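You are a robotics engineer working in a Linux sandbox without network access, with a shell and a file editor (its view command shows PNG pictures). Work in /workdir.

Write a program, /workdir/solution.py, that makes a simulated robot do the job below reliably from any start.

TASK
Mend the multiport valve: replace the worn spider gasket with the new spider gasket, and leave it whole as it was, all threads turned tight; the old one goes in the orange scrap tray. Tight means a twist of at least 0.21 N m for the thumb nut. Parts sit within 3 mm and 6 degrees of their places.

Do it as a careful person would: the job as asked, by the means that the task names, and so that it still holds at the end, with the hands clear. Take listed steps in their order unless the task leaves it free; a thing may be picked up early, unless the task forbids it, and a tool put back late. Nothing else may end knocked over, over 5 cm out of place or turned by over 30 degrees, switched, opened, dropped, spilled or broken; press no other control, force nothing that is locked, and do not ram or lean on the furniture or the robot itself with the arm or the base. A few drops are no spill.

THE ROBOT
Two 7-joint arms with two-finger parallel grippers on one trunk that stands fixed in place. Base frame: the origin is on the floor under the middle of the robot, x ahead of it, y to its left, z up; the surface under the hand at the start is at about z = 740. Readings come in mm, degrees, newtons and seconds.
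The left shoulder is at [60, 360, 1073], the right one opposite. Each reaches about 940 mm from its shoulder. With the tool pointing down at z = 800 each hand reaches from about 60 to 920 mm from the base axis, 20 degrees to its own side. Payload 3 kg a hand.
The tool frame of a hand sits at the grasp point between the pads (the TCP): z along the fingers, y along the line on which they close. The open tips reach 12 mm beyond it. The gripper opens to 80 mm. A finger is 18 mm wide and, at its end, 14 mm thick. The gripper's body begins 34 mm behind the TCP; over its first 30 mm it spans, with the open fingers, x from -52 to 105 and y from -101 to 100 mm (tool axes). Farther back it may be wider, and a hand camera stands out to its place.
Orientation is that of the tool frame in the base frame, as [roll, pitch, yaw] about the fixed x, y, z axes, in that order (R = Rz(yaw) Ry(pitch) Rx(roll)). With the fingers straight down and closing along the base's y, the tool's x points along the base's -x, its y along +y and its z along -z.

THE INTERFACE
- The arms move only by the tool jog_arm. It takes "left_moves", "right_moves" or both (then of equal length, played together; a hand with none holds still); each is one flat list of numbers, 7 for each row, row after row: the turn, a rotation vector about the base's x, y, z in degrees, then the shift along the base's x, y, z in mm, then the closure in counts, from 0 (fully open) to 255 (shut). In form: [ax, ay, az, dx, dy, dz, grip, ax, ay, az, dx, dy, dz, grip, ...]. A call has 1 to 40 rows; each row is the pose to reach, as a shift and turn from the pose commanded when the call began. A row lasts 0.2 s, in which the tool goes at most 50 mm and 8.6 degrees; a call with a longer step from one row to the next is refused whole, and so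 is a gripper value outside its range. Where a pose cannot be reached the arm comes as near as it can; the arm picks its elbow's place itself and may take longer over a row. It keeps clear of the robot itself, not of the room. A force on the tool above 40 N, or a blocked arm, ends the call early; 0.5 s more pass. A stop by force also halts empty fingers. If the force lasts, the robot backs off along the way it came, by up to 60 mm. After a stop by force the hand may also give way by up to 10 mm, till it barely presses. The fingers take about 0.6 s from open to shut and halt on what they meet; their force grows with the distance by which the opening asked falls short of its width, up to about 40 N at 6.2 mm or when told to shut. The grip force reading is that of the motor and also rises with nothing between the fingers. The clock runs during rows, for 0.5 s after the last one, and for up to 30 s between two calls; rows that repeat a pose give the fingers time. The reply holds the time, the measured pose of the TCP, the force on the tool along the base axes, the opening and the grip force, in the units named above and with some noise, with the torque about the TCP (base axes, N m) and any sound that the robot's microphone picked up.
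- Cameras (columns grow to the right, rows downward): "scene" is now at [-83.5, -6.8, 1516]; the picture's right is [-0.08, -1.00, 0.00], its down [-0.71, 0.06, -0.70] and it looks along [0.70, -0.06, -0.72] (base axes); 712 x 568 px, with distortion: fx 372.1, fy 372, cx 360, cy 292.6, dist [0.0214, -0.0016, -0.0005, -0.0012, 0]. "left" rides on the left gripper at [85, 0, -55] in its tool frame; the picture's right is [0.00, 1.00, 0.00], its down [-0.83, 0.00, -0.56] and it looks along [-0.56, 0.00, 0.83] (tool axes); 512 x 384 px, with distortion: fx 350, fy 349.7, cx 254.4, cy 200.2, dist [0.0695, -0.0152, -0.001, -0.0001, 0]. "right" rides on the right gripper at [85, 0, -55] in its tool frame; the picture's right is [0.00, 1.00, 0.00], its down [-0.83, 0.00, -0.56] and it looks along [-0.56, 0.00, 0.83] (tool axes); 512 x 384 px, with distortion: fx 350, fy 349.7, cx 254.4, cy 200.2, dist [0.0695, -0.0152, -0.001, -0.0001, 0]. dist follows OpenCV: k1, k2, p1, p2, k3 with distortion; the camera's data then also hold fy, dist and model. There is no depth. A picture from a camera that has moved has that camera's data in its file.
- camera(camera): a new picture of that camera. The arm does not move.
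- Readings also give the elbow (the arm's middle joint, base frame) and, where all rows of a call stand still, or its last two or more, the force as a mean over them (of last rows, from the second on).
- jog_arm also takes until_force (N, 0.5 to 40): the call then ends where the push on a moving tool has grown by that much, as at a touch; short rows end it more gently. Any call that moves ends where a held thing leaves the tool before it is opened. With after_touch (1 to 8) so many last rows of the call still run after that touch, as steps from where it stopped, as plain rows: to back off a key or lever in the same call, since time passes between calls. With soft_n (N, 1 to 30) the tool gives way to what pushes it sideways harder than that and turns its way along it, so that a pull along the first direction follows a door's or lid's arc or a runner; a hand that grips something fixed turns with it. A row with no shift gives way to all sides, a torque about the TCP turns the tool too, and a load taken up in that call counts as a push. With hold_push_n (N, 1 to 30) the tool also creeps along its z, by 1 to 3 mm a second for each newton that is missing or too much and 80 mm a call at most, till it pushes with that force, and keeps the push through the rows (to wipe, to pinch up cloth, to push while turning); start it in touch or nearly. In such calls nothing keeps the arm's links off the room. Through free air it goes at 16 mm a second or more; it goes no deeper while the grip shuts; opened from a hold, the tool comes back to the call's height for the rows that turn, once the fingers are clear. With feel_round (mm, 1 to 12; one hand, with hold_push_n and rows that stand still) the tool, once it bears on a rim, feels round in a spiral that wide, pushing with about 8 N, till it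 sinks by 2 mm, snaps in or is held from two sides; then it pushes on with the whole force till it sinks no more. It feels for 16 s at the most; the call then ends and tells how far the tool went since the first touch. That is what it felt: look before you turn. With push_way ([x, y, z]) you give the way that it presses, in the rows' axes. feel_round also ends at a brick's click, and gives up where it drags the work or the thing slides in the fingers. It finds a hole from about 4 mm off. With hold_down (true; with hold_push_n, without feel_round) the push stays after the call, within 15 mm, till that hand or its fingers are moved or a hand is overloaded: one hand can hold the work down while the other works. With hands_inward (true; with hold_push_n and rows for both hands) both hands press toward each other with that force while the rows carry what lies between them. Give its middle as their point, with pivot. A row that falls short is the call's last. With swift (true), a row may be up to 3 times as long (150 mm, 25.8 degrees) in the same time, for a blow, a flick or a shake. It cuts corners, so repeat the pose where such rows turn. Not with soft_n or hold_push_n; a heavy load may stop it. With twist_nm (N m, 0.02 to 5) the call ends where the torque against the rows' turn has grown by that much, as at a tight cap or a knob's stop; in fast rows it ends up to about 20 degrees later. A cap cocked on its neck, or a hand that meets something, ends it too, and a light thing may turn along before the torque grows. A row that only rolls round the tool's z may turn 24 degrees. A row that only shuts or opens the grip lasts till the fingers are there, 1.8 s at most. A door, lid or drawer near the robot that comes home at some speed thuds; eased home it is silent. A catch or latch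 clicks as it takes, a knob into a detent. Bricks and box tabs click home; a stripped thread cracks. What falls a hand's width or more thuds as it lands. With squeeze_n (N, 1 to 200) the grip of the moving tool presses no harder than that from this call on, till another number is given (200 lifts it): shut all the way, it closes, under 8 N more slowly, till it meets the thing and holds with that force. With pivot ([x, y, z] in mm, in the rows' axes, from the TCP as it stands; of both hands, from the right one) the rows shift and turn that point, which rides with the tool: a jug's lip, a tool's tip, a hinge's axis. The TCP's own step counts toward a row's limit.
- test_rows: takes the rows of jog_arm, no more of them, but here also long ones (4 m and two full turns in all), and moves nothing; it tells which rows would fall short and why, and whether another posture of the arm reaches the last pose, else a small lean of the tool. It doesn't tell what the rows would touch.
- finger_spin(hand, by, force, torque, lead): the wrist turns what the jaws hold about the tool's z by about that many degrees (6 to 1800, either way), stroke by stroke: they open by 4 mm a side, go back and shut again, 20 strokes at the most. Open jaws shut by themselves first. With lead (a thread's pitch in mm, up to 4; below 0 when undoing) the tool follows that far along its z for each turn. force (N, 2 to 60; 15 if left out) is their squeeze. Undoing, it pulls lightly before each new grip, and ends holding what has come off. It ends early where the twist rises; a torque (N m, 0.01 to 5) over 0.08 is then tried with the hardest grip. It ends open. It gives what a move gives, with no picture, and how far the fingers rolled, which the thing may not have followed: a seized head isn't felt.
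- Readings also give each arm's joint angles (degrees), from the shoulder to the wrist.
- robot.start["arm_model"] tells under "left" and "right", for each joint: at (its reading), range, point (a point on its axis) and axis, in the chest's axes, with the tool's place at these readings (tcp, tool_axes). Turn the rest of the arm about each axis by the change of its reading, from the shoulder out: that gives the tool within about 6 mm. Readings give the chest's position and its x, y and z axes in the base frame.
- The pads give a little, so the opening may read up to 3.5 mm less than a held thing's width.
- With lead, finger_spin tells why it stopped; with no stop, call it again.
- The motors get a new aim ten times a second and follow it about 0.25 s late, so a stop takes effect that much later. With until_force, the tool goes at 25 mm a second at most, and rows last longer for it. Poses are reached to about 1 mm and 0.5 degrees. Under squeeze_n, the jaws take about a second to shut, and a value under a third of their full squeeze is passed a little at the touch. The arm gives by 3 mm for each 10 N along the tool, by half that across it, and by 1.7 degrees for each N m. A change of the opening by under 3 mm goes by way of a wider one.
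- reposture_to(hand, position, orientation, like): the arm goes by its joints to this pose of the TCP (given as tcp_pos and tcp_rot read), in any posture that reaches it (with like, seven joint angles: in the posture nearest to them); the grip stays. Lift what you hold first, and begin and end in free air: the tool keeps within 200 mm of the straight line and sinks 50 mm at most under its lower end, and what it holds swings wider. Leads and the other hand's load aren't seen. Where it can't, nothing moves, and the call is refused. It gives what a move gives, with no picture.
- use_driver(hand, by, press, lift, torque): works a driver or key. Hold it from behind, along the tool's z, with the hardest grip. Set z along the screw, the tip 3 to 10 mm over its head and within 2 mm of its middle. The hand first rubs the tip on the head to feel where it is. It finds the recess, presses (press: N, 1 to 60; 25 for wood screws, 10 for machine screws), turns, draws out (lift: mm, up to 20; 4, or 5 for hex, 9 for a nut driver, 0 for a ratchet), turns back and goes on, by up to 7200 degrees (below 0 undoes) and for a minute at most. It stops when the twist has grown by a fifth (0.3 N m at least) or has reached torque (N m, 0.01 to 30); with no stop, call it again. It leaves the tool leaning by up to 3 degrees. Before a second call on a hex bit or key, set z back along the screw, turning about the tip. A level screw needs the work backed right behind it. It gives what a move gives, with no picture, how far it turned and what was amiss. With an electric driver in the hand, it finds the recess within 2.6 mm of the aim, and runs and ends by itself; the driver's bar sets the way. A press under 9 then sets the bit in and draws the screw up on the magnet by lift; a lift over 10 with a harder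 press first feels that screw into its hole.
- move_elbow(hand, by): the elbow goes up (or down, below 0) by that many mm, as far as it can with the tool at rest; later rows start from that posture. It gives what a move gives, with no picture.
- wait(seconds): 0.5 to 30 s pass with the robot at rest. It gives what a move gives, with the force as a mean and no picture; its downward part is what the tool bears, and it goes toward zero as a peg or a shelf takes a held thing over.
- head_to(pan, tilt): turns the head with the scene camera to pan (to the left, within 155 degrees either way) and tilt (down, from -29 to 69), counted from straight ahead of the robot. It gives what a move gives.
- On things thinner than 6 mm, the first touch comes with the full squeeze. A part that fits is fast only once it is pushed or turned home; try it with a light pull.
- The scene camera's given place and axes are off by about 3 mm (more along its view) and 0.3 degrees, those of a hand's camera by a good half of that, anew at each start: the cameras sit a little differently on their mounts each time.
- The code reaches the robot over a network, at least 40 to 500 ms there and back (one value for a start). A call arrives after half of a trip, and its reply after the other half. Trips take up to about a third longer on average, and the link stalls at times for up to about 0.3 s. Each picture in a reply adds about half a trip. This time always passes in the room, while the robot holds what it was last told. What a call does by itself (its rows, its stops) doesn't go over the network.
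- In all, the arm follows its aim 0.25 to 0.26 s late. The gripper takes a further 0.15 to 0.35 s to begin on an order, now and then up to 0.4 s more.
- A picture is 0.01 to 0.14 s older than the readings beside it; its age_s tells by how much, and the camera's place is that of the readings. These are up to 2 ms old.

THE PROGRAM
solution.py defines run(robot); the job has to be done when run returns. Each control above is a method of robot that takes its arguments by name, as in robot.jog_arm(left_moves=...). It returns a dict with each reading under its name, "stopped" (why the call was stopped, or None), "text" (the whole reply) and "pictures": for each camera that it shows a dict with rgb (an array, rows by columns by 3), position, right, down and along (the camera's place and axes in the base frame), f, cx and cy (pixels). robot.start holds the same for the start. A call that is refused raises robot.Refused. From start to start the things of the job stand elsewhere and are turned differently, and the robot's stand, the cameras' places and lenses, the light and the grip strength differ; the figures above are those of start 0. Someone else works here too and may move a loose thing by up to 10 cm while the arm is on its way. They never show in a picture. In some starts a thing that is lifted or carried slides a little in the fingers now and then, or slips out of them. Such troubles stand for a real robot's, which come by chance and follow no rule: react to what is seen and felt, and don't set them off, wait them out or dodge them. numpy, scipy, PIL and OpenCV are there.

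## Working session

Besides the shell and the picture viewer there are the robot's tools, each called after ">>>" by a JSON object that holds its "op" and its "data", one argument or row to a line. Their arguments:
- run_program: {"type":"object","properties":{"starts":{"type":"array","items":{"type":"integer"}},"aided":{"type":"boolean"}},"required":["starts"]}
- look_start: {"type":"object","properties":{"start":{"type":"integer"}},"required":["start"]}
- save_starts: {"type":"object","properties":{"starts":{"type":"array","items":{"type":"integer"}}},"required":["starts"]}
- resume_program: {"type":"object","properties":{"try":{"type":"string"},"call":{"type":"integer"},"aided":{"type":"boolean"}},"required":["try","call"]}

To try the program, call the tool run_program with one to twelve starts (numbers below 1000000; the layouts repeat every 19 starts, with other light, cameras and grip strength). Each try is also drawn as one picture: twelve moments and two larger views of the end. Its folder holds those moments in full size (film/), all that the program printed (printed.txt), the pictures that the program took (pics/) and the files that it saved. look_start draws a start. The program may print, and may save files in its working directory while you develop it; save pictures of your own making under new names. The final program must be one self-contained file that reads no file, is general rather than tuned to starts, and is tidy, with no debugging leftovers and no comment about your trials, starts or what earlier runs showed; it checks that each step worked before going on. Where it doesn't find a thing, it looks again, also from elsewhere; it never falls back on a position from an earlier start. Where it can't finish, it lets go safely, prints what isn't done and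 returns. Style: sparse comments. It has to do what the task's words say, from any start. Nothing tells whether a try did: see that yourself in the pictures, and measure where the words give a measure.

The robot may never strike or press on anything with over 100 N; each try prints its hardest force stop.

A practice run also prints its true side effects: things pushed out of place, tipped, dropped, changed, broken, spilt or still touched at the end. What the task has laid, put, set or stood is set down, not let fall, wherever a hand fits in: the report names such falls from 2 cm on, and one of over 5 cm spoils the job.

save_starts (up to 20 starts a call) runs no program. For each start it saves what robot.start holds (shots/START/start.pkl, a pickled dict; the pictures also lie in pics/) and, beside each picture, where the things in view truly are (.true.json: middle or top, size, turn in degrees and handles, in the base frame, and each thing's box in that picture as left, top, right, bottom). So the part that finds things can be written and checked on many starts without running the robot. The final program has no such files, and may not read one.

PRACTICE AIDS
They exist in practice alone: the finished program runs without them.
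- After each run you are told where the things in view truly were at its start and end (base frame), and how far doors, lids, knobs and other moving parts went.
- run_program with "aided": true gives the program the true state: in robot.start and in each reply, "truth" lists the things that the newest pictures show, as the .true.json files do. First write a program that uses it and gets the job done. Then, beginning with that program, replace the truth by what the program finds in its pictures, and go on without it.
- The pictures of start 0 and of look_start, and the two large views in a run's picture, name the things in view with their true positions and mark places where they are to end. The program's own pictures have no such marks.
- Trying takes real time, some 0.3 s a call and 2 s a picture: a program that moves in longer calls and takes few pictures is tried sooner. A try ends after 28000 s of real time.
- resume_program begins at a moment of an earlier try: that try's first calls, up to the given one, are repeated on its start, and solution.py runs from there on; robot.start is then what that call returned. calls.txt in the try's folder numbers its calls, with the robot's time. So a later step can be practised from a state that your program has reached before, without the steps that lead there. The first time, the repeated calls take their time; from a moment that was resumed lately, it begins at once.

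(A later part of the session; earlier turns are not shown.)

View /workdir/dev/m.png

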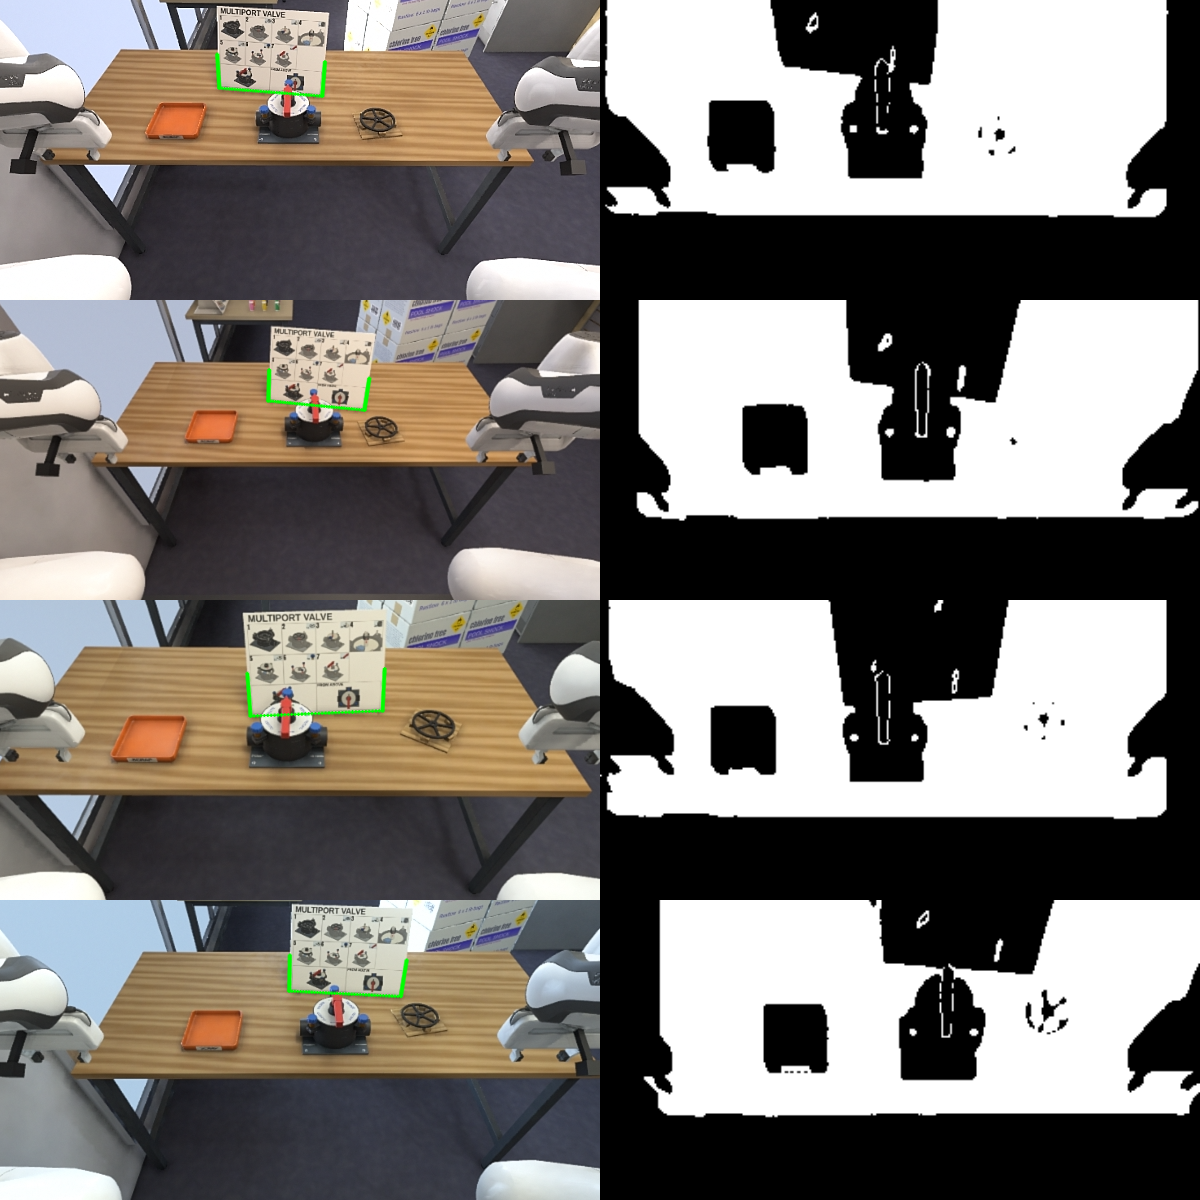

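```bash
cd /workdir; ls; ls src dev runs; cat src/a_head.py src/b_vis.py
```

```text
dev
log.txt
pics
runs
shots
solution.py
src
start0
dev:
e1.py
e2.py
e3.py
e4.py
e5.py
e6.py
e7.py
e8.py
e9.py
geo.py
lib0.py
lib1.py
m.png
m2.png
m3.png
mont.py
proxy.py
t.py
v1.py
v2.py
v3.py
v4.py
v5.py
v6.py
v7.py
v8.py
v9.py

runs:
002_start0
003_start0
004_start0
005_start0
006_start0
007_start0
008_start0
009_start0
009_start1
009_start10
009_start14
009_start18
009_start3
010_start0
011_start0
012_start0
013_start0
013_start1
013_start10
013_start3
014_start12
014_start17
014_start5
014_start9
015_start12
015_start17
015_start5
015_start9

src:
a_head.py
b_vis.py
c_parts.py
d_arm.py
"""Replace the spider gasket of a multiport valve.

Lengths are in mm and angles in degrees. A pose is a 4 x 4 matrix. A part's frame has its origin
on its axis at its foot; the valve's frame lies on the table with x toward the FILTER mark.
"""
import cv2
import numpy as np
from scipy.ndimage import map_coordinates
from scipy.spatial.transform import Rotation

UP = np.array([0.0, 0.0, 1.0])


# ---------------------------------------------------------------- geometry

def polar(r, angle, z=0.0):
    a = np.radians(angle)
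    return np.array([r * np.cos(a), r * np.sin(a), z])


def wrap(angle, period=360.0):
    return (angle + period / 2) % period - period / 2


def pose_at(p, yaw=0.0):
    T = np.eye(4)
    T[:3, :3] = Rotation.from_euler('z', yaw, degrees=True).as_matrix()
    T[:3, 3] = p
    return T


def tool_at(p, yaw=0.0, lean=0.0):
    """Fingers down, closing across the heading yaw; lean tips them toward that heading."""
    T = pose_at(p)
    T[:3, :3] = Rotation.from_euler('ZY', [yaw, 180 - lean], degrees=True).as_matrix()
    return T


def nudge(v):
    T = pose_at(v[:3])
    T[:3, :3] = Rotation.from_rotvec(v[3:], degrees=True).as_matrix()
    return T


def inv(T):
    return np.linalg.inv(T)


def apply(T, P):
    return np.asarray(P, float) @ T[:3, :3].T + T[:3, 3]


def yaw_of(T):
    return np.degrees(np.arctan2(-T[0, 1], T[1, 1]))


def tilt_of(T):
    return np.degrees(np.arccos(np.clip(T[2, 2], -1, 1)))


def flat(v):
    return float(np.hypot(v[0], v[1]))


# ---------------------------------------------------------------- outlines

class Wall:
    """An upright wall from z0 to z1 (None: its top is hidden); the cue is higher inside it."""

    def __init__(self, points, normals, z0, z1, cue):
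        self.points, self.normals = np.asarray(points, float), np.asarray(normals, float)
        self.z0, self.z1, self.cue = z0, z1, cue

    def outline(self, eye):
        faces = ((eye[:2] - self.points) * self.normals).sum(1) > 0
        shown = faces | (self.z1 is not None)
        P = np.c_[self.points, np.where(faces, self.z0, self.z1 or 0)][shown]
        N = np.c_[self.normals[shown], np.zeros(len(P))]
        return P, np.cross(UP, N), N


class Rod:
    """The two flanks of an upright cylinder."""

    def __init__(self, r, z0, z1, cue):
        self.r, self.z, self.cue = r, np.linspace(z0, z1, 10), cue

    def outline(self, eye):
        toward = np.degrees(np.arctan2(eye[1], eye[0]))
        aside = np.degrees(np.arccos(min(1.0, self.r / max(flat(eye), 1e-6))))
        N = np.array([polar(1, toward + s * aside) for s in (-1, 1) for _ in self.z])
        return N * self.r + np.outer(np.tile(self.z, 2), UP), np.tile(UP, (len(N), 1)), N


class Line:
    """A straight edge of a sheet."""

    def __init__(self, a, b, normal, cue):
        self.points, self.normal, self.cue = np.linspace(a, b, 40), normal, cue

    def outline(self, eye):
        along = self.points[1] - self.points[0]
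        return self.points, np.tile(along / np.linalg.norm(along), (40, 1)), np.tile(self.normal, (40, 1))


def arc(r, z0, z1, cue, centre=(0, 0, 0), span=(0, 360), inward=False, gap=3.0):
    count = max(2, int(np.radians(span[1] - span[0]) * r / gap))
    a = np.radians(span[0] + (np.arange(count) + 0.5) / count * (span[1] - span[0]))
    N = np.c_[np.cos(a), np.sin(a)]
    return Wall(N * r + centre[:2], -N if inward else N, z0, z1, cue)


def sides(corners, z0, z1, cue, turn=0.0, gap=3.0):
    """Straight walls through the corners, with the inside on their left."""
    corners = np.asarray(corners, float) @ pose_at(0, turn)[:2, :2].T
    points, normals = [], []
    for a, b in zip(corners, corners[1:]):
        length = flat(b - a)
        count = max(1, int(length / gap))
        points += [a + (b - a) * (i + 0.5) / count for i in range(count)]
        normals += [np.array([b[1] - a[1], a[0] - b[0]]) / length] * count
    return Wall(points, normals, z0, z1, cue)


def bar(x0, x1, half, z0, z1, cue, turn=0.0, gap=3.0):
    return [sides([(x0, -half), (x1, -half)], z0, z1, cue, turn, gap),
            sides([(x1, half), (x0, half)], z0, z1, cue, turn, gap)]


# ---------------------------------------------------------------- pictures

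def camera_pose(picture):
    T = pose_at(picture['position'])
    u, _, vt = np.linalg.svd(np.array([picture[k] for k in ('right', 'down', 'along')], float).T)
    T[:3, :3] = u @ vt
    return T


class View:
    """A picture. mount is the correction to its camera's place, shared by that camera's pictures."""

    def __init__(self, picture, mount, tool=None, opening=80.0):
        self.rgb = cv2.GaussianBlur(np.asarray(picture['rgb'], np.float32), (0, 0), 0.7)
        self.given = camera_pose(picture)
        self.focal = np.array([picture['f'], picture.get('fy', picture['f'])], float)
        self.centre = np.array([picture['cx'], picture['cy']], float)
        self.dist = np.asarray(picture.get('dist', np.zeros(5)), float)
        self.mount, self.tool, self.cues = mount, tool, {}
        self.clear = np.zeros(self.rgb.shape[:2], np.uint8)
        self.clear[3:-3, 3:-3] = 1
        if tool is not None:
            for s in (-1, 1):
                finger = [(x, s * (opening / 2 + y), z) for x in (-10, 10)
                          for y, z in ((-1.5, 13), (15, 13), (15, -4), (-1.5, -30), (34, -30))]
                hull = cv2.convexHull(self.project(apply(tool, finger)).round().astype(np.int32))
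                cv2.fillConvexPoly(self.clear, hull, 0)

    @property
    def camera(self):
        return self.given @ nudge(self.mount)

    def project(self, P, camera=None):
        q = apply(inv(self.camera if camera is None else camera), P)
        x, y = np.clip(q[..., :2] / np.maximum(q[..., 2:], 1.0), -1.6, 1.6).T
        k1, k2, p1, p2, k3 = self.dist
        r2 = x * x + y * y
        k = 1 + r2 * (k1 + r2 * (k2 + r2 * k3))
        return np.stack([x * k + 2 * p1 * x * y + p2 * (r2 + 2 * x * x),
                         y * k + 2 * p2 * x * y + p1 * (r2 + 2 * y * y)]).T * self.focal + self.centre

    def cue(self, name):
        if name not in self.cues:
            r, g, b = np.moveaxis(self.rgb, 2, 0)
            total = r + g + b + 30
            self.cues[name] = {
                'red': lambda: (r - g) / total * 1.5,
                'blue': lambda: (b - np.maximum(r, g)) / total * 1.5,
                'cool': lambda: (b - r) / total * 1.5,
                'warm': lambda: (r - b) / total * 1.5,
                'pale': lambda: np.sqrt(b / 255),
            }[name]()
        return self.cues[name]

    def sample(self, image, uv):
        return map_coordinates(image, [uv[..., 1], uv[..., 0]], order=1, mode='nearest')

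    def sees(self, uv):
        return map_coordinates(self.clear, [uv[..., 1], uv[..., 0]], order=0, mode='constant') > 0

    def overhead(self, name, centre, half, cell):
        """The cue on the level plane through centre, and where it is seen; x runs along the rows."""
        ticks = np.arange(-int(half / cell), int(half / cell) + 1) * cell
        x, y = np.meshgrid(ticks, ticks)
        uv = self.project(np.c_[x.ravel(), y.ravel(), np.zeros(x.size)] + centre).reshape(x.shape + (2,))
        return self.sample(self.cue(name), uv).astype(np.float32), self.sees(uv)


def edges(view, model, pose, reach):
    """Model points, their normals in the picture and the edges found within reach pixels."""
    eye = apply(inv(pose), view.camera[:3, 3])
    steps = np.arange(-reach - 1, reach + 1.01, 0.5)
    near = np.arange(-2.5, 2.51, 0.5)
    found = []
    for shape in model:
        P, T, N = shape.outline(eye)
        uv = view.project(apply(pose, P))
        along = view.project(apply(pose, P + 0.2 * T)) - uv
        n = np.c_[along[:, 1], -along[:, 0]] / (np.linalg.norm(along, axis=1)[:, None] + 1e-9)
        n *= np.where(((view.project(apply(pose, P + 0.2 * N)) - uv) * n).sum(1) < 0, -1, 1)[:, None]
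        seen = view.sees(uv + 3 * n) & view.sees(uv - 3 * n)
        P, uv, n, each = P[seen], uv[seen], n[seen], np.arange(seen.sum())
        line = uv[:, None] + steps[:, None] * n[:, None]
        profile = view.sample(view.cue(shape.cue), line)
        drop = (profile[:, :-4] - profile[:, 4:]) * view.sees(line[:, 2:-2])
        i = np.argmax(drop * (1 - 0.5 * (steps[2:-2] / reach) ** 2), 1)
        strength = ((drop[each, i] - 0.025) / 0.04).clip(0, 1)
        # The cue picks the edge; the plain colour step places it without bias.
        line = line[each, i + 2][:, None] + near[:, None] * n[:, None]
        colour = np.dstack([view.sample(view.rgb[..., k], line) for k in range(3)])
        level = (colour * (colour[:, :1] - colour[:, -1:])).sum(2)
        drop = level[:, :-2] - level[:, 2:]
        i = drop[:, 1:-1].argmax(1) + 1
        a, b, c = (drop[each, i + k] for k in (-1, 0, 1))
        rest = 0.25 * ((a - c) / np.minimum(a - 2 * b + c, -1e-6)).clip(-1, 1)
        found.append(np.c_[P, n, line[each, i + 1] + rest[:, None] * n, strength])
    return np.vstack(found)


def fit(views, model, pose, slack, frame=None, mounts=(), reaches=(10, 6, 4, 2.5, 2.5)):
    """The pose that lays the model on the edges in the views, and the share of it that agrees.

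    slack is the expected error along and about the axes of frame; mounts are refined as well.
    """
    frame = pose if frame is None else frame
    spread = np.concatenate([slack] + [[1.8, 1.8, 1.8, 0.18, 0.18, 0.18]] * len(mounts))
    x = np.concatenate([np.zeros(6)] + list(mounts))

    def moved(v):
        for i, mount in enumerate(mounts):
            mount[:] = v[6 * i + 6:6 * i + 12]
        return frame @ nudge(v[:6]) @ inv(frame) @ pose

    def misses(v):
        T = moved(v)
        return np.concatenate([((view.project(apply(T, e[:, :3])) - e[:, 5:7]) * e[:, 3:5]).sum(1)
                               for view, e in zip(views, found)])

    for reach in reaches:
        found = [edges(view, model, moved(x), reach) for view in views]
        strength = np.concatenate([e[:, 7] for e in found])
        if len(strength) < 12:
            return moved(x), 0.0
        r = misses(x)
        J = np.array([misses(x + 1e-3 * d) - r for d in np.eye(len(x))]).T / 1e-3
        step = np.zeros(len(x))
        for scale in np.geomspace(reach / 2, max(0.6, reach / 5), 8):
            w = strength / (1 + ((r + J @ step) / scale) ** 2) ** 2
            step = -np.linalg.solve(J.T @ (J * w[:, None]) + np.diag(1 / spread ** 2), J.T @ (w * r) + x / spread ** 2)
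        x = x + step
    return moved(x), float(np.mean((np.abs(misses(x)) < 1.3) & (strength > 0.5)))


def search(view, model, guess, radius, turns, cell=1.5, count=1):
    """Likely upright poses within radius of guess, best first, by matching edge directions."""
    eye = view.camera[:3, 3]
    shapes = [s.outline(apply(inv(guess), eye))[0] for s in model]
    level = guess[2, 3] + np.vstack(shapes)[:, 2].mean()
    centre = np.array([guess[0, 3], guess[1, 3], level])
    size = int((np.linalg.norm(np.vstack(shapes)[:, :2], axis=1).max() + 30) / cell)
    half = (int(radius / cell) + size + 0.5) * cell
    slopes = {}
    for name in {s.cue for s in model}:
        image, seen = view.overhead(name, centre, half, cell)
        image = cv2.GaussianBlur(image, (0, 0), 1.0)
        g = np.dstack([cv2.Sobel(image, cv2.CV_32F, 1, 0), cv2.Sobel(image, cv2.CV_32F, 0, 1)]) / 8
        g *= (cv2.erode(seen.astype(np.uint8), np.ones((3, 3))) / (np.linalg.norm(g, axis=2) + 0.03))[..., None]
        slopes[name] = g.astype(np.float32)
    best = None
    for turn in turns:
        T = guess @ pose_at(0, turn)
        stamps = {name: np.zeros((2 * size + 1, 2 * size + 1, 2), np.float32) for name in slopes}
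        total = 0
        for shape in model:
            P, _, N = shape.outline(apply(inv(T), eye))
            ray = apply(T, P) - eye
            at = (eye + ray * ((level - eye[2]) / ray[:, 2:]) - centre)[:, :2] / cell
            i, j = (at.round().astype(int) + size).clip(0, 2 * size).T
            np.add.at(stamps[shape.cue], (j, i), -(N @ T[:3, :3].T)[:, :2])
            total += len(P)
        score = sum(cv2.matchTemplate(slopes[k], stamps[k], cv2.TM_CCORR) for k in slopes) / total
        if best is None:
            best, best_turn = score, np.full(score.shape, float(turn))
        best_turn[score > best] = turn
        best = np.maximum(best, score)
    poses = []
    for _ in range(count):
        j, i = np.unravel_index(best.argmax(), best.shape)
        shift = (np.array([i, j]) - best.shape[0] // 2) * cell
        poses.append((pose_at([*shift, 0]) @ guess @ pose_at(0, best_turn[j, i]), float(best[j, i])))
        cv2.circle(best, (int(i), int(j)), int(20 / cell), -1, -1)
    return poses
```

```bash
cd /workdir; cat src/c_parts.py src/d_arm.py; cat dev/proxy.py dev/t.py
```

```text
# ---------------------------------------------------------------- the parts' shapes

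NUT_ANGLES = (0, 125, -125)
STUD_CIRCLE = 92.0
SPOKES = range(0, 360, 72)

VALVE = [arc(69.3, 109.6, 109.6, 'pale')]
VALVE += [arc(14.3, 116.7, 129.8, 'blue', polar(STUD_CIRCLE, a), gap=2) for a in NUT_ANGLES]

HANDLE = (bar(-100, -16, 10.3, 7.5, 21.2, 'red') + bar(-8, 8, 13.9, 1, 23.8, 'red', gap=2)
          + [sides([(-103.6, 6), (-103.6, -6)], 2, 21.2, 'red', gap=1.5),
             sides([(14, -7.3), (31.8, 0), (14, 7.3)], 13.2, 23.8, 'red', gap=2)]
          + [arc(6, 1, 23.8, 'red', (7.9, s * 7.9), sorted((s * 20, s * 90)), gap=2) for s in (-1, 1)])
HANDLE_HELD = (bar(-70, -16, 10.3, 7.5, 21.2, 'red', gap=1.5)
               + [sides([(-14.2, -6), (-14.2, 6)], 23, 23, 'pale', gap=0.6)])

NUT = [arc(14.3, 20.7, 33.8, 'blue', gap=1.5), Rod(14.6, 21.5, 33, 'blue')]
NUT_HELD = [arc(14.6, 20.7, None, 'blue', gap=1), Rod(9, 0.5, 11, 'warm'), arc(8.8, 0, None, 'warm', gap=0.7)]

COVER = [arc(69.3, 21.6, 21.6, 'pale')]
for angle in NUT_ANGLES:
    COVER += bar(77, 99, 13, 0, 8, 'cool', angle, gap=1.5) + [sides([(104, -8), (104, 8)], 0, 8, 'cool', angle, 1.5)]
COVER_HELD = COVER + [sides([(-52.2, 19.8), (-56.3, 19.8)], 21.6, 21.6, 'blue', gap=0.3),
                      sides([(-56.3, -20.2), (-52.2, -20.2)], 21.6, 21.6, 'blue', gap=0.3)]

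ROTOR = [arc(61.6, 14, 14, 'pale'),
         sides([(-23.2, -11.8), (-23.2, 11.8), (-47.1, 23.6), (-52, 0), (-47.1, -23.6), (-23.2, -11.8)],
               14, 21, 'blue', gap=1.5)]

GASKET = [arc(62.3, 1, 7.1, 'cool')]
for angle in SPOKES:
    GASKET += bar(16, 52, 3.2, 1, 7.1, 'cool', angle)
    GASKET += [arc(55.1, 1, 7.1, 'cool', span=(angle + 7, angle + 65), inward=True),
               arc(12.9, 1, 7.1, 'cool', span=(angle + 20, angle + 52))]

TRAY = [sides([(87, -72), (87, 72)], 2, 25, 'red', angle, gap=5) for angle in range(0, 360, 90)]

LEAFLET = [Line((0, -210, 2), (0, 210, 2), (-1, 0, 0), 'pale')]
LEAFLET += [Line((0, 210 * s, 2), (45, 210 * s, 125), (0, s, 0), 'pale') for s in (-1, 1)]


# ---------------------------------------------------------------- arms

class Arm:
    """One arm. It keeps the commanded place, yaw and lean; the yaw is not wrapped."""

    def __init__(self, robot, side):
        self.robot, self.side = robot, side
        self.sign = 1 if side == 'left' else -1
        self.shoulder = np.array([60.0, 360.0 * self.sign, 1073.0])
        self.mount = np.zeros(6)
        self.reply = robot.start
        self.jaws = 80.0
        self.eye = inv(self.tool) @ camera_pose(robot.start['pictures'][side])
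        self.sync()

    def reading(self, name):
        return np.array(self.reply[f'{self.side}_{name}'], float)

    @property
    def tool(self):
        T = pose_at(self.reading('tcp_pos'))
        T[:3, :3] = Rotation.from_euler('xyz', self.reading('tcp_rot'), degrees=True).as_matrix()
        return T

    @property
    def opening(self):
        return float(self.reading('grip_width'))

    def bearing(self, p):
        return np.degrees(np.arctan2(p[1] - self.shoulder[1], p[0] - self.shoulder[0]))

    def yaw_range(self, p):
        """The yaws that the wrist allows with the fingers down."""
        return self.bearing(p) + np.array([-195.0, 103.0] if self.sign > 0 else [-103.0, 195.0])

    def spare(self, T):
        """How much reach is left at a tool pose."""
        d = T[:3, 3] - self.shoulder
        along = d @ T[:3, 2]
        return 716 - np.hypot(np.sqrt(max(d @ d - along ** 2, 0)) - 88, along - 207)

    def sync(self):
        T = self.tool
        self.p, self.turn = T[:3, 3].copy(), T[:3, :3].copy()
        near = self.bearing(self.p) + self.sign * self.reading('joint angles')[6]
        self.yaw = near + wrap(yaw_of(T) - near)
        self.lean = np.degrees(np.arctan2(T[:3, 2] @ polar(1, self.yaw), -T[2, 2]))

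    def encode(self, rows):
        numbers, last = [], np.zeros(3)
        for p, yaw, lean, jaws in rows:
            v = Rotation.from_matrix(tool_at(0, yaw, lean)[:3, :3] @ self.turn.T).as_rotvec(degrees=True)
            other = v * (1 - 360 / max(np.linalg.norm(v), 1e-6))
            last = min(v, other, key=lambda u: np.linalg.norm(u - last))
            numbers += [*last, *(p - self.p), np.clip(255 * (1 - jaws / 80), 0, 255)]
        return {f'{self.side}_moves': [float(x) for x in numbers]}

    def play(self, rows, **options):
        """Runs rows of (place, yaw, lean, jaws); tells whether they ran to their end."""
        for i in range(0, len(rows), 40):
            self.reply = self.robot.jog_arm(**self.encode(rows[i:i + 40]), **options)
            p, self.yaw, self.lean, self.jaws = rows[i:i + 40][-1]
            self.p, self.turn = np.array(p, float), tool_at(0, self.yaw, self.lean)[:3, :3]
            short = bool(self.reply['stopped']) or 'out of reach' in self.reply['text']
            if short or 'hold_push_n' in options:
                self.sync()
            if short:
                return False
        return True

    def leg(self, rows, p=None, yaw=None, lean=None, jaws=None, step=45.0, turn=8.0, rest=0):
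        """rows, followed by a straight leg and some rows at rest."""
        start = rows[-1] if rows else (self.p, self.yaw, self.lean, self.jaws)
        end = [old if new is None else new for old, new in zip(start, (p, yaw, lean, jaws))]
        shift, swing, tip = np.asarray(end[0], float) - start[0], end[1] - start[1], end[2] - start[2]
        n = max(1, int(np.ceil(max(np.linalg.norm(shift) / step, np.hypot(swing, tip) / turn) - 1e-6)))
        return rows + [(start[0] + shift * f, start[1] + swing * f, start[2] + tip * f, end[3])
                       for f in [(i + 1) / n for i in range(n)] + [1.0] * rest]

    def go(self, p=None, yaw=None, lean=None, jaws=None, step=45.0, turn=8.0, rest=0, **options):
        return self.play(self.leg([], p, yaw, lean, jaws, step, turn, rest), **options)

    def snap(self):
        picture = self.robot.camera(camera=self.side)['pictures'][self.side]
        return View(picture, self.mount, camera_pose(picture) @ inv(self.eye), self.opening)

    def viewpoint(self, target, distance, yaw, lean=0.0):
        return target - apply(tool_at(0, yaw, lean) @ self.eye, UP * distance)


# ---- practice logging (not part of the program)
_log=open('log.txt','w',buffering=1)
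np.set_printoptions(precision=2,suppress=True,linewidth=220)
def log(*a): _log.write(' '.join(str(x) for x in a)+'\n')
def show(T): return 'None' if T is None else f'{T[:3,3]} yaw {yaw_of(T):.1f} tilt {tilt_of(T):.1f}'
class Proxy:
    def __init__(s,r): s._r=r; s.start=r.start; s.Refused=r.Refused; s.n=0; s.truth=r.start.get('truth',[]); s.t=0; s.w=None
    def __getattr__(s,name):
        f=getattr(s._r,name)
        def call(**kw):
            try: rep=f(**kw)
            except s.Refused as e:
                log('REFUSED',name,e); raise
            s.n+=1
            if name=='test_rows':
                log(f'#{s.n} test_rows',rep if isinstance(rep,str) else {k:v for k,v in rep.items() if k!='pictures'}); return rep
            s.t=rep.get('time',s.t)
            sides=[d for d in ('left','right') if d+'_moves' in kw or d in (kw.get('camera'),kw.get('hand'))]
            opt={k:(len(v)//7 if k.endswith('moves') else v) for k,v in kw.items()}
            line=f"#{s.n} {s.t:.1f} {name[:3]} "+','.join(f'{k[:7]}={v}' for k,v in opt.items())
            for d in sides:
                if name!='camera': line+=f" p{rep[d+'_tcp_pos']} r{rep[d+'_tcp_rot']} F{rep[d+'_wrist_force']} Mz{rep[d+'_moment'][2]} w{rep[d+'_grip_width']} g{rep[d+'_grasp_force']} j7 {rep[d+'_joint angles'][6]}".replace(', ',' ')
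            log(line)
            if 'left_grip_width' in rep: s.w={d:rep[d+'_grip_width'] for d in ('left','right')}
            ex=[l for l in rep['text'].split('\n') if l.strip() and not l.startswith(('left_','right_','time','chest','head pan','stops so far','left joints allow','right joints allow'))]
            if ex and name!='camera': log('     >>',' | '.join(ex)[:170])
            if name=='camera' and 'truth' in rep:
                s.truth=rep['truth']
                import json
                open('truth.txt','a').write(json.dumps({'n':s.n,'truth':rep['truth'],'w':s.w})+'\n')
            return rep
        return call
    def tell(s,*names):
        for o in s.truth:
            if any(n in o['name'] for n in names) and 'centre' in o: log('   T',o['name'],o['centre'],'yaw',o['yaw'],'tilt',o['tilt'],o['foot_top_z'])
import sys,json,glob,os
sys.path.insert(0,'/workdir/dev')
import numpy as np
np.set_printoptions(precision=2,suppress=True,linewidth=200)
for f in sorted(glob.glob('/workdir/src/[a-c]_*.py')): exec(open(f).read())
CAM=np.eye(4); CAM[:3,:3]=np.array([[0,1,0],[-0.8273,0,-0.5618],[-0.5618,0,0.8273]]).T; CAM[:3,3]=[85,0,-55]
def LV(f,mount=None,opening=80):
    c=json.load(open(f.replace('.png','.json'))); c['rgb']=cv2.imread(f)[:,:,::-1].copy()
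    mount=np.zeros(6) if mount is None else mount
    v=View(c,mount)
    if 'scene' not in f: v=View(c,mount,v.given@inv(CAM),opening)
    v.raw=c['rgb']; v.name=f
    return v
def show(T): return f'{T[:3,3]} yaw {yaw_of(T):.2f} tilt {tilt_of(T):.2f}'
def draw(v,items,sc=2,mask=True):
    im=cv2.resize(v.raw[:,:,::-1],None,fx=sc,fy=sc,interpolation=cv2.INTER_CUBIC)
    if mask:
        cs,_=cv2.findContours(cv2.resize(v.clear,None,fx=sc,fy=sc,interpolation=0),cv2.RETR_LIST,cv2.CHAIN_APPROX_NONE); cv2.drawContours(im,cs,-1,(255,0,255),1)
    for model,T in items:
        for s in model:
            P=s.outline(apply(inv(T),v.camera[:3,3]))[0]
            for u in v.project(apply(T,P)):
                cv2.circle(im,tuple(np.round(((u+.5)*sc-.5)*16).astype(int).tolist()),18,(0,255,0),-1,cv2.LINE_AA,4)
    return im if 'scene' in v.name else im[::-1,::-1].copy()
def grid(ims,cols,out='/workdir/dev/m.png'):
    ims=[cv2.resize(i,ims[0].shape[1::-1]) for i in ims]
    while len(ims)%cols: ims.append(np.zeros_like(ims[0]))
    cv2.imwrite(out,np.vstack([np.hstack(ims[i:i+cols]) for i in range(0,len(ims),cols)]))
def top(v,c,half,s=4,gain=1,gridstep=10):
    g=(np.arange(int(2*half*s))+.5)/s-half
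    Y,X=np.meshgrid(-g,-g)
    uv=v.project(np.c_[X.ravel()+c[0],Y.ravel()+c[1],np.full(X.size,c[2])]).reshape(X.shape+(2,)).astype(np.float32)
    im=cv2.remap(v.raw[:,:,::-1],uv[...,0],uv[...,1],cv2.INTER_CUBIC)
    im=(im.astype(np.float32)*gain).clip(0,255).astype(np.uint8)
    if gridstep:
        for a in range(-int(half//gridstep)*gridstep,int(half)+1,gridstep):
            for b in range(-int(half//gridstep)*gridstep,int(half)+1,gridstep):
                cv2.circle(im,(int((half-b)*s),int((half-a)*s)),2 if a==0 or b==0 else 1,(0,255,255),-1)
    return im
import re
def truths(run):
    return {j['n']:j for j in map(json.loads,open(f'/workdir/runs/{run}/truth.txt'))}
def RV(run,n,mounts=None):
    f=glob.glob(f'/workdir/runs/{run}/pics/{n:03d}_*.png')[0]; side=f[:-4].split('_')[-1]
    w=truths(run)[n]['w'].get(side,80) if os.path.exists(f'/workdir/runs/{run}/truth.txt') else 80
    v=LV(f,None if mounts is None else mounts.get(side),w); v.side=side; return v
import functools
@functools.lru_cache(None)
def cams(run):
    ns=[int(l.split()[0]) for l in open(f'/workdir/runs/{run}/calls.txt') if l.split()[-1]=='camera']
    fs=sorted([f for f in glob.glob(f'/workdir/runs/{run}/pics/*.png') if not os.path.basename(f).startswith('000')],key=lambda f:int(os.path.basename(f).split('_')[0]))
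    assert len(ns)==len(fs),(len(ns),len(fs))
    return dict(zip(ns,fs))
@functools.lru_cache(None)
def widths(run):
    w={'left':80,'right':80}; out={}
    for l in open(f'/workdir/runs/{run}/log.txt'):
        m=re.match(r'#(\d+) \S+ jog (left|right).* w([\d.-]+) g',l)
        if m: w[m[2]]=float(m[3])
        m=re.match(r'#(\d+) \S+ cam camera=(\w+)',l)
        if m: out[int(m[1])]=w.get(m[2],80)
    return out
def RV(run,n,mounts=None):
    f=cams(run)[n]; side=f[:-4].split('_')[-1]
    v=LV(f,None if mounts is None else mounts.get(side),widths(run)[n]); v.side=side; return v
VV={0:(680,-110),1:(680,-60),2:(730,-110),3:(680,-110),4:(780,-110),5:(780,40),6:(680,40),7:(730,40),8:(680,-10),9:(730,-110),10:(680,-110),11:(680,-60),12:(780,-60),13:(780,-110),14:(680,-160),15:(730,-110),16:(730,-110),17:(680,40),18:(680,-60)}
def vmodel(rd=69.3,zd=109.6,rn=14.4,z0=116.5,z1=129.8,rc=92.1,an=125):
    return [arc(rd,zd,zd,'pale')]+[arc(rn,z0,z1,'blue',polar(rc,a),gap=2) for a in (0,an,-an)]
@functools.lru_cache(None)
def cal15(s):
    run=f'015_start{s}'; M={'left':np.zeros(6),'right':np.zeros(6)}; V=VV[s]
    vs=[RV(run,n,M) for n in cams(run) if 4<n<34]
    vs=[v for v in vs if np.linalg.norm(v.project(np.array([[*V,850]]))[0]-[256,192])<90]
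    T,q=fit(vs,vmodel(),pose_at([*V,740]),[.3,.3,.3,.01,.01,.1],mounts=list(M.values()))
    return M,vs
@functools.lru_cache(None)
def cal0():
    m=np.zeros(6); vs=[LV(f'/workdir/runs/002_start0/pics/{n:03d}_right.png',m) for n in (14,16,19,21)]
    fit(vs,vmodel(),pose_at([680,-110,740]),[.2,.2,.2,.01,.01,.1],mounts=[m]); return m,vs
def resid(vs,model,T):
    e=np.concatenate([((v.project(apply(T,e[:,:3]))-e[:,5:7])*e[:,3:5]).sum(1) for v in vs for e in [edges(v,model,T,3)]])
    return np.mean(e**2/(e**2+.5))
def tune(model,base,data,slack,iters=3,d=.4,skip=()):
    data=[list(x) for x in data]
    def cost(k):
        out=[]
        for x in data:
            T,q=fit(x[0],model(**k),x[1],slack,reaches=(2.5,)); out.append(resid(x[0],model(**k),T))
        return np.mean(out)
    for it in range(iters):
        for k in base:
            if k in skip: continue
            c=[cost({**base,k:base[k]+e}) for e in (-d,0,d)]
            base[k]=float(base[k]+np.clip(d/2*(c[0]-c[2])/max(c[0]-2*c[1]+c[2],1e-6),-2*d,2*d))
        print({k:round(v,2) for k,v in base.items()},round(cost(base),3))
    return base
def plane(v,T,half,s=4,gain=1,gridstep=10):
    g=(np.arange(int(2*half*s))+.5)/s-half
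    Y,X=np.meshgrid(-g,-g)
    uv=v.project(apply(T,np.c_[X.ravel(),Y.ravel(),np.zeros(X.size)])).reshape(X.shape+(2,)).astype(np.float32)
    im=(cv2.remap(v.raw[:,:,::-1],uv[...,0],uv[...,1],cv2.INTER_CUBIC).astype(np.float32)*gain).clip(0,255).astype(np.uint8)
    for a in range(-int(half//gridstep)*gridstep,int(half)+1,gridstep):
        for b in range(-int(half//gridstep)*gridstep,int(half)+1,gridstep):
            cv2.circle(im,(int((half-b)*s),int((half-a)*s)),2 if a==0 or b==0 else 1,(0,255,255),-1)
    return im
```

```bash
cd /workdir; cat dev/e9.py; ls -la dev; nproc
```

```text
def run(robot):
    robot=Proxy(robot)
    L,R=Arm(robot,'left'),Arm(robot,'right'); Z=lambda z: UP*z
    def home(a):
        rows=a.leg([],[a.p[0],a.p[1],max(a.p[2],990)]); a.play(a.leg(rows,[380,a.sign*480,1020],0,0,80))
    home(L); home(R); robot.head_to(pan=0,tilt=48); robot.camera(camera='scene')
    T={o['name']:np.array(o.get('centre',o.get('top'))) for o in robot.start['truth']+robot.truth}
    V=np.round((T['valve handle']+[36,0,0])/10)*10; V[2]=0
    main,other=(R,L) if V[1]<0 else (L,R)
    def look(a,t,d,yaw,lean=0):
        a.go(a.viewpoint(t,d,yaw,lean),yaw,lean,rest=1); a.snap()
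    for a in (other,main):
        if a is R: look(a,T['new spider gasket'],230,0,-15); look(a,T['new spider gasket'],200,40,0)
        else: look(a,T['scrap'],280,0,-15)
        a.go([a.p[0],a.p[1],990],lean=0)
        b=a.bearing(V)
        for d,yaw,lean in ((230,b-70,0),(300,b-35,10),(220,b,-22),(300,b+35,10),(230,b+70,0))[::-a.sign]:
            look(a,V+Z(850),d,yaw,lean)
        if a is other: home(a)
    a=main
    P=V+[-40,a.sign*230,0] if a is L else V+[-40,230,0]
    if a.spare(tool_at(P+Z(760)))<15: P=V+[-130,230,0]
    for k in range(2):
        a.go(V+Z(950),0,0,45); a.snap(); a.go(V+Z(892),step=20,rest=1); a.go(jaws=0); a.snap(); robot.tell('handle')
        a.go(V+Z(945),step=15); a.snap(); robot.tell('handle')
        if a.opening<20: return
        if k==1: break
        a.go(V+Z(915),step=15,rest=1); a.snap(); robot.tell('handle')
        a.go(V+Z(886),step=2,until_force=5); a.snap(); robot.tell('handle'); a.go(jaws=45); a.go(V+Z(950)); a.snap(); robot.tell('handle')
    P=V+[30,190*a.sign*1.0,0]
    if a is R: P=V+[-100,-170,0]
    a.go(P+Z(945)); a.snap(); robot.tell('handle')
    P=V+[20,215,0] if a is L else V+[-70,215,0]
    if a.spare(tool_at(P+Z(760)))<5: P=V+[-20,-165,0]; yaw=90
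    else: yaw=0
    a.go(P+Z(945),yaw*0); a.snap(); robot.tell('handle')
    if yaw: P=V+[-120,-215,0]; a.go(P+Z(945),60)
    a.go(P+Z(785),step=30); a.go(P+Z(750),step=3,until_force=4); a.snap(); robot.tell('handle'); a.go(jaws=45); a.go(a.p+Z(90)); a.snap(); robot.tell('handle')
    a.go(a.p+Z(110))
    N=V+polar(92,0,867); b=a.bearing(N); s=-a.sign
    if a.spare(tool_at(N))>0:
        a.go(N+Z(60),0,0,41); a.go(N,step=20); a.go(yaw=a.yaw_range(N)[0],turn=23); 
        for k in range(2):
            rows=a.leg([],jaws=0); rows=a.leg(rows,a.p+Z(1),a.yaw_range(N)[1],turn=23); rows=a.leg(rows,jaws=41); rows=a.leg(rows,yaw=a.yaw_range(N)[0],turn=23); a.play(rows); a.snap(); robot.tell('nut')
        return
    a.go(V+[-60,0,980],b,0,41); a.go(yaw=b+s*180,turn=23); 
    a.go(N+Z(80)-polar(40,b),lean=-30); a.snap()
    a.go(N,step=20); a.snap()
    for lean in (-30,-35):
        for d in (-1,1):
            rows=[(N,b+s*180+d*f,lean,41) for f in range(0,90,5)]
            robot.test_rows(**a.encode(rows))
    y0,y1=sorted((b+s*(180-32),b+s*(180+12)))
    a.go(yaw=y0)
    for k in range(3):
        a.go(jaws=0); a.go(yaw=(y0+y1)/2); a.go(yaw=y1); a.go(jaws=41); a.snap(); robot.tell('nut'); a.go(yaw=y0)
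    for k in range(2):
        rows=[]
        for j in range(2):
            rows=a.leg(rows,jaws=0); rows=a.leg(rows,yaw=y1,rest=1); rows=a.leg(rows,jaws=38); rows=a.leg(rows,yaw=y0,rest=1)
        a.play(rows); a.snap(); robot.tell('nut')
    for k in range(2):
        rows=[]
        for j in range(4):
            rows=a.leg(rows,jaws=0); rows=a.leg(rows,yaw=y1,turn=16); rows=a.leg(rows,jaws=38); rows=a.leg(rows,yaw=y0,turn=16)
        a.play(rows,swift=True); a.snap(); robot.tell('nut')
total 6356
drwxr-xr-x 2 agent agent    4096 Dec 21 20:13 .
drwxr-xr-x 8 agent agent    4096 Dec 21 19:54 ..
-rw-r--r-- 1 agent agent     470 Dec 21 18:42 e1.py
-rw-r--r-- 1 agent agent     698 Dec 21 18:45 e2.py
-rw-r--r-- 1 agent agent     969 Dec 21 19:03 e3.py
-rw-r--r-- 1 agent agent     401 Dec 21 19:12 e4.py
-rw-r--r-- 1 agent agent    1006 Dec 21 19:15 e5.py
-rw-r--r-- 1 agent agent    2364 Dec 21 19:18 e6.py
-rw-r--r-- 1 agent agent     895 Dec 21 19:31 e7.py
-rw-r--r-- 1 agent agent    1361 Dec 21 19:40 e8.py
-rw-r--r-- 1 agent agent    3543 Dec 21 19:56 e9.py
-rw-r--r-- 1 agent agent    1262 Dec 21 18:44 geo.py
-rw-r--r-- 1 agent agent    3675 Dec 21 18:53 lib0.py
-rw-r--r-- 1 agent agent    4134 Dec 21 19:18 lib1.py
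-rw-r--r-- 1 agent agent 1050607 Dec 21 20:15 m.png
-rw-r--r-- 1 agent agent 2268134 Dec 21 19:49 m2.png
-rw-r--r-- 1 agent agent 3067987 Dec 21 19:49 m3.png
-rw-r--r-- 1 agent agent     625 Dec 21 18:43 mont.py
-rw-r--r-- 1 agent agent    2249 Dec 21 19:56 proxy.py
-rw-r--r-- 1 agent agent    5968 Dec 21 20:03 t.py
-rw-r--r-- 1 agent agent     867 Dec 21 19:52 v1.py
-rw-r--r-- 1 agent agent     425 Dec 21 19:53 v2.py
-rw-r--r-- 1 agent agent     492 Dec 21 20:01 v3.py
-rw-r--r-- 1 agent agent    1560 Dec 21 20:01 v4.py
-rw-r--r-- 1 agent agent     355 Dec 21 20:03 v5.py
-rw-r--r-- 1 agent agent    2414 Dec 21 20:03 v6.py
-rw-r--r-- 1 agent agent     914 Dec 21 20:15 v7.py
-rw-r--r-- 1 agent agent    1735 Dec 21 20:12 v8.py
-rw-r--r-- 1 agent agent     537 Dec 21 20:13 v9.py
2
```

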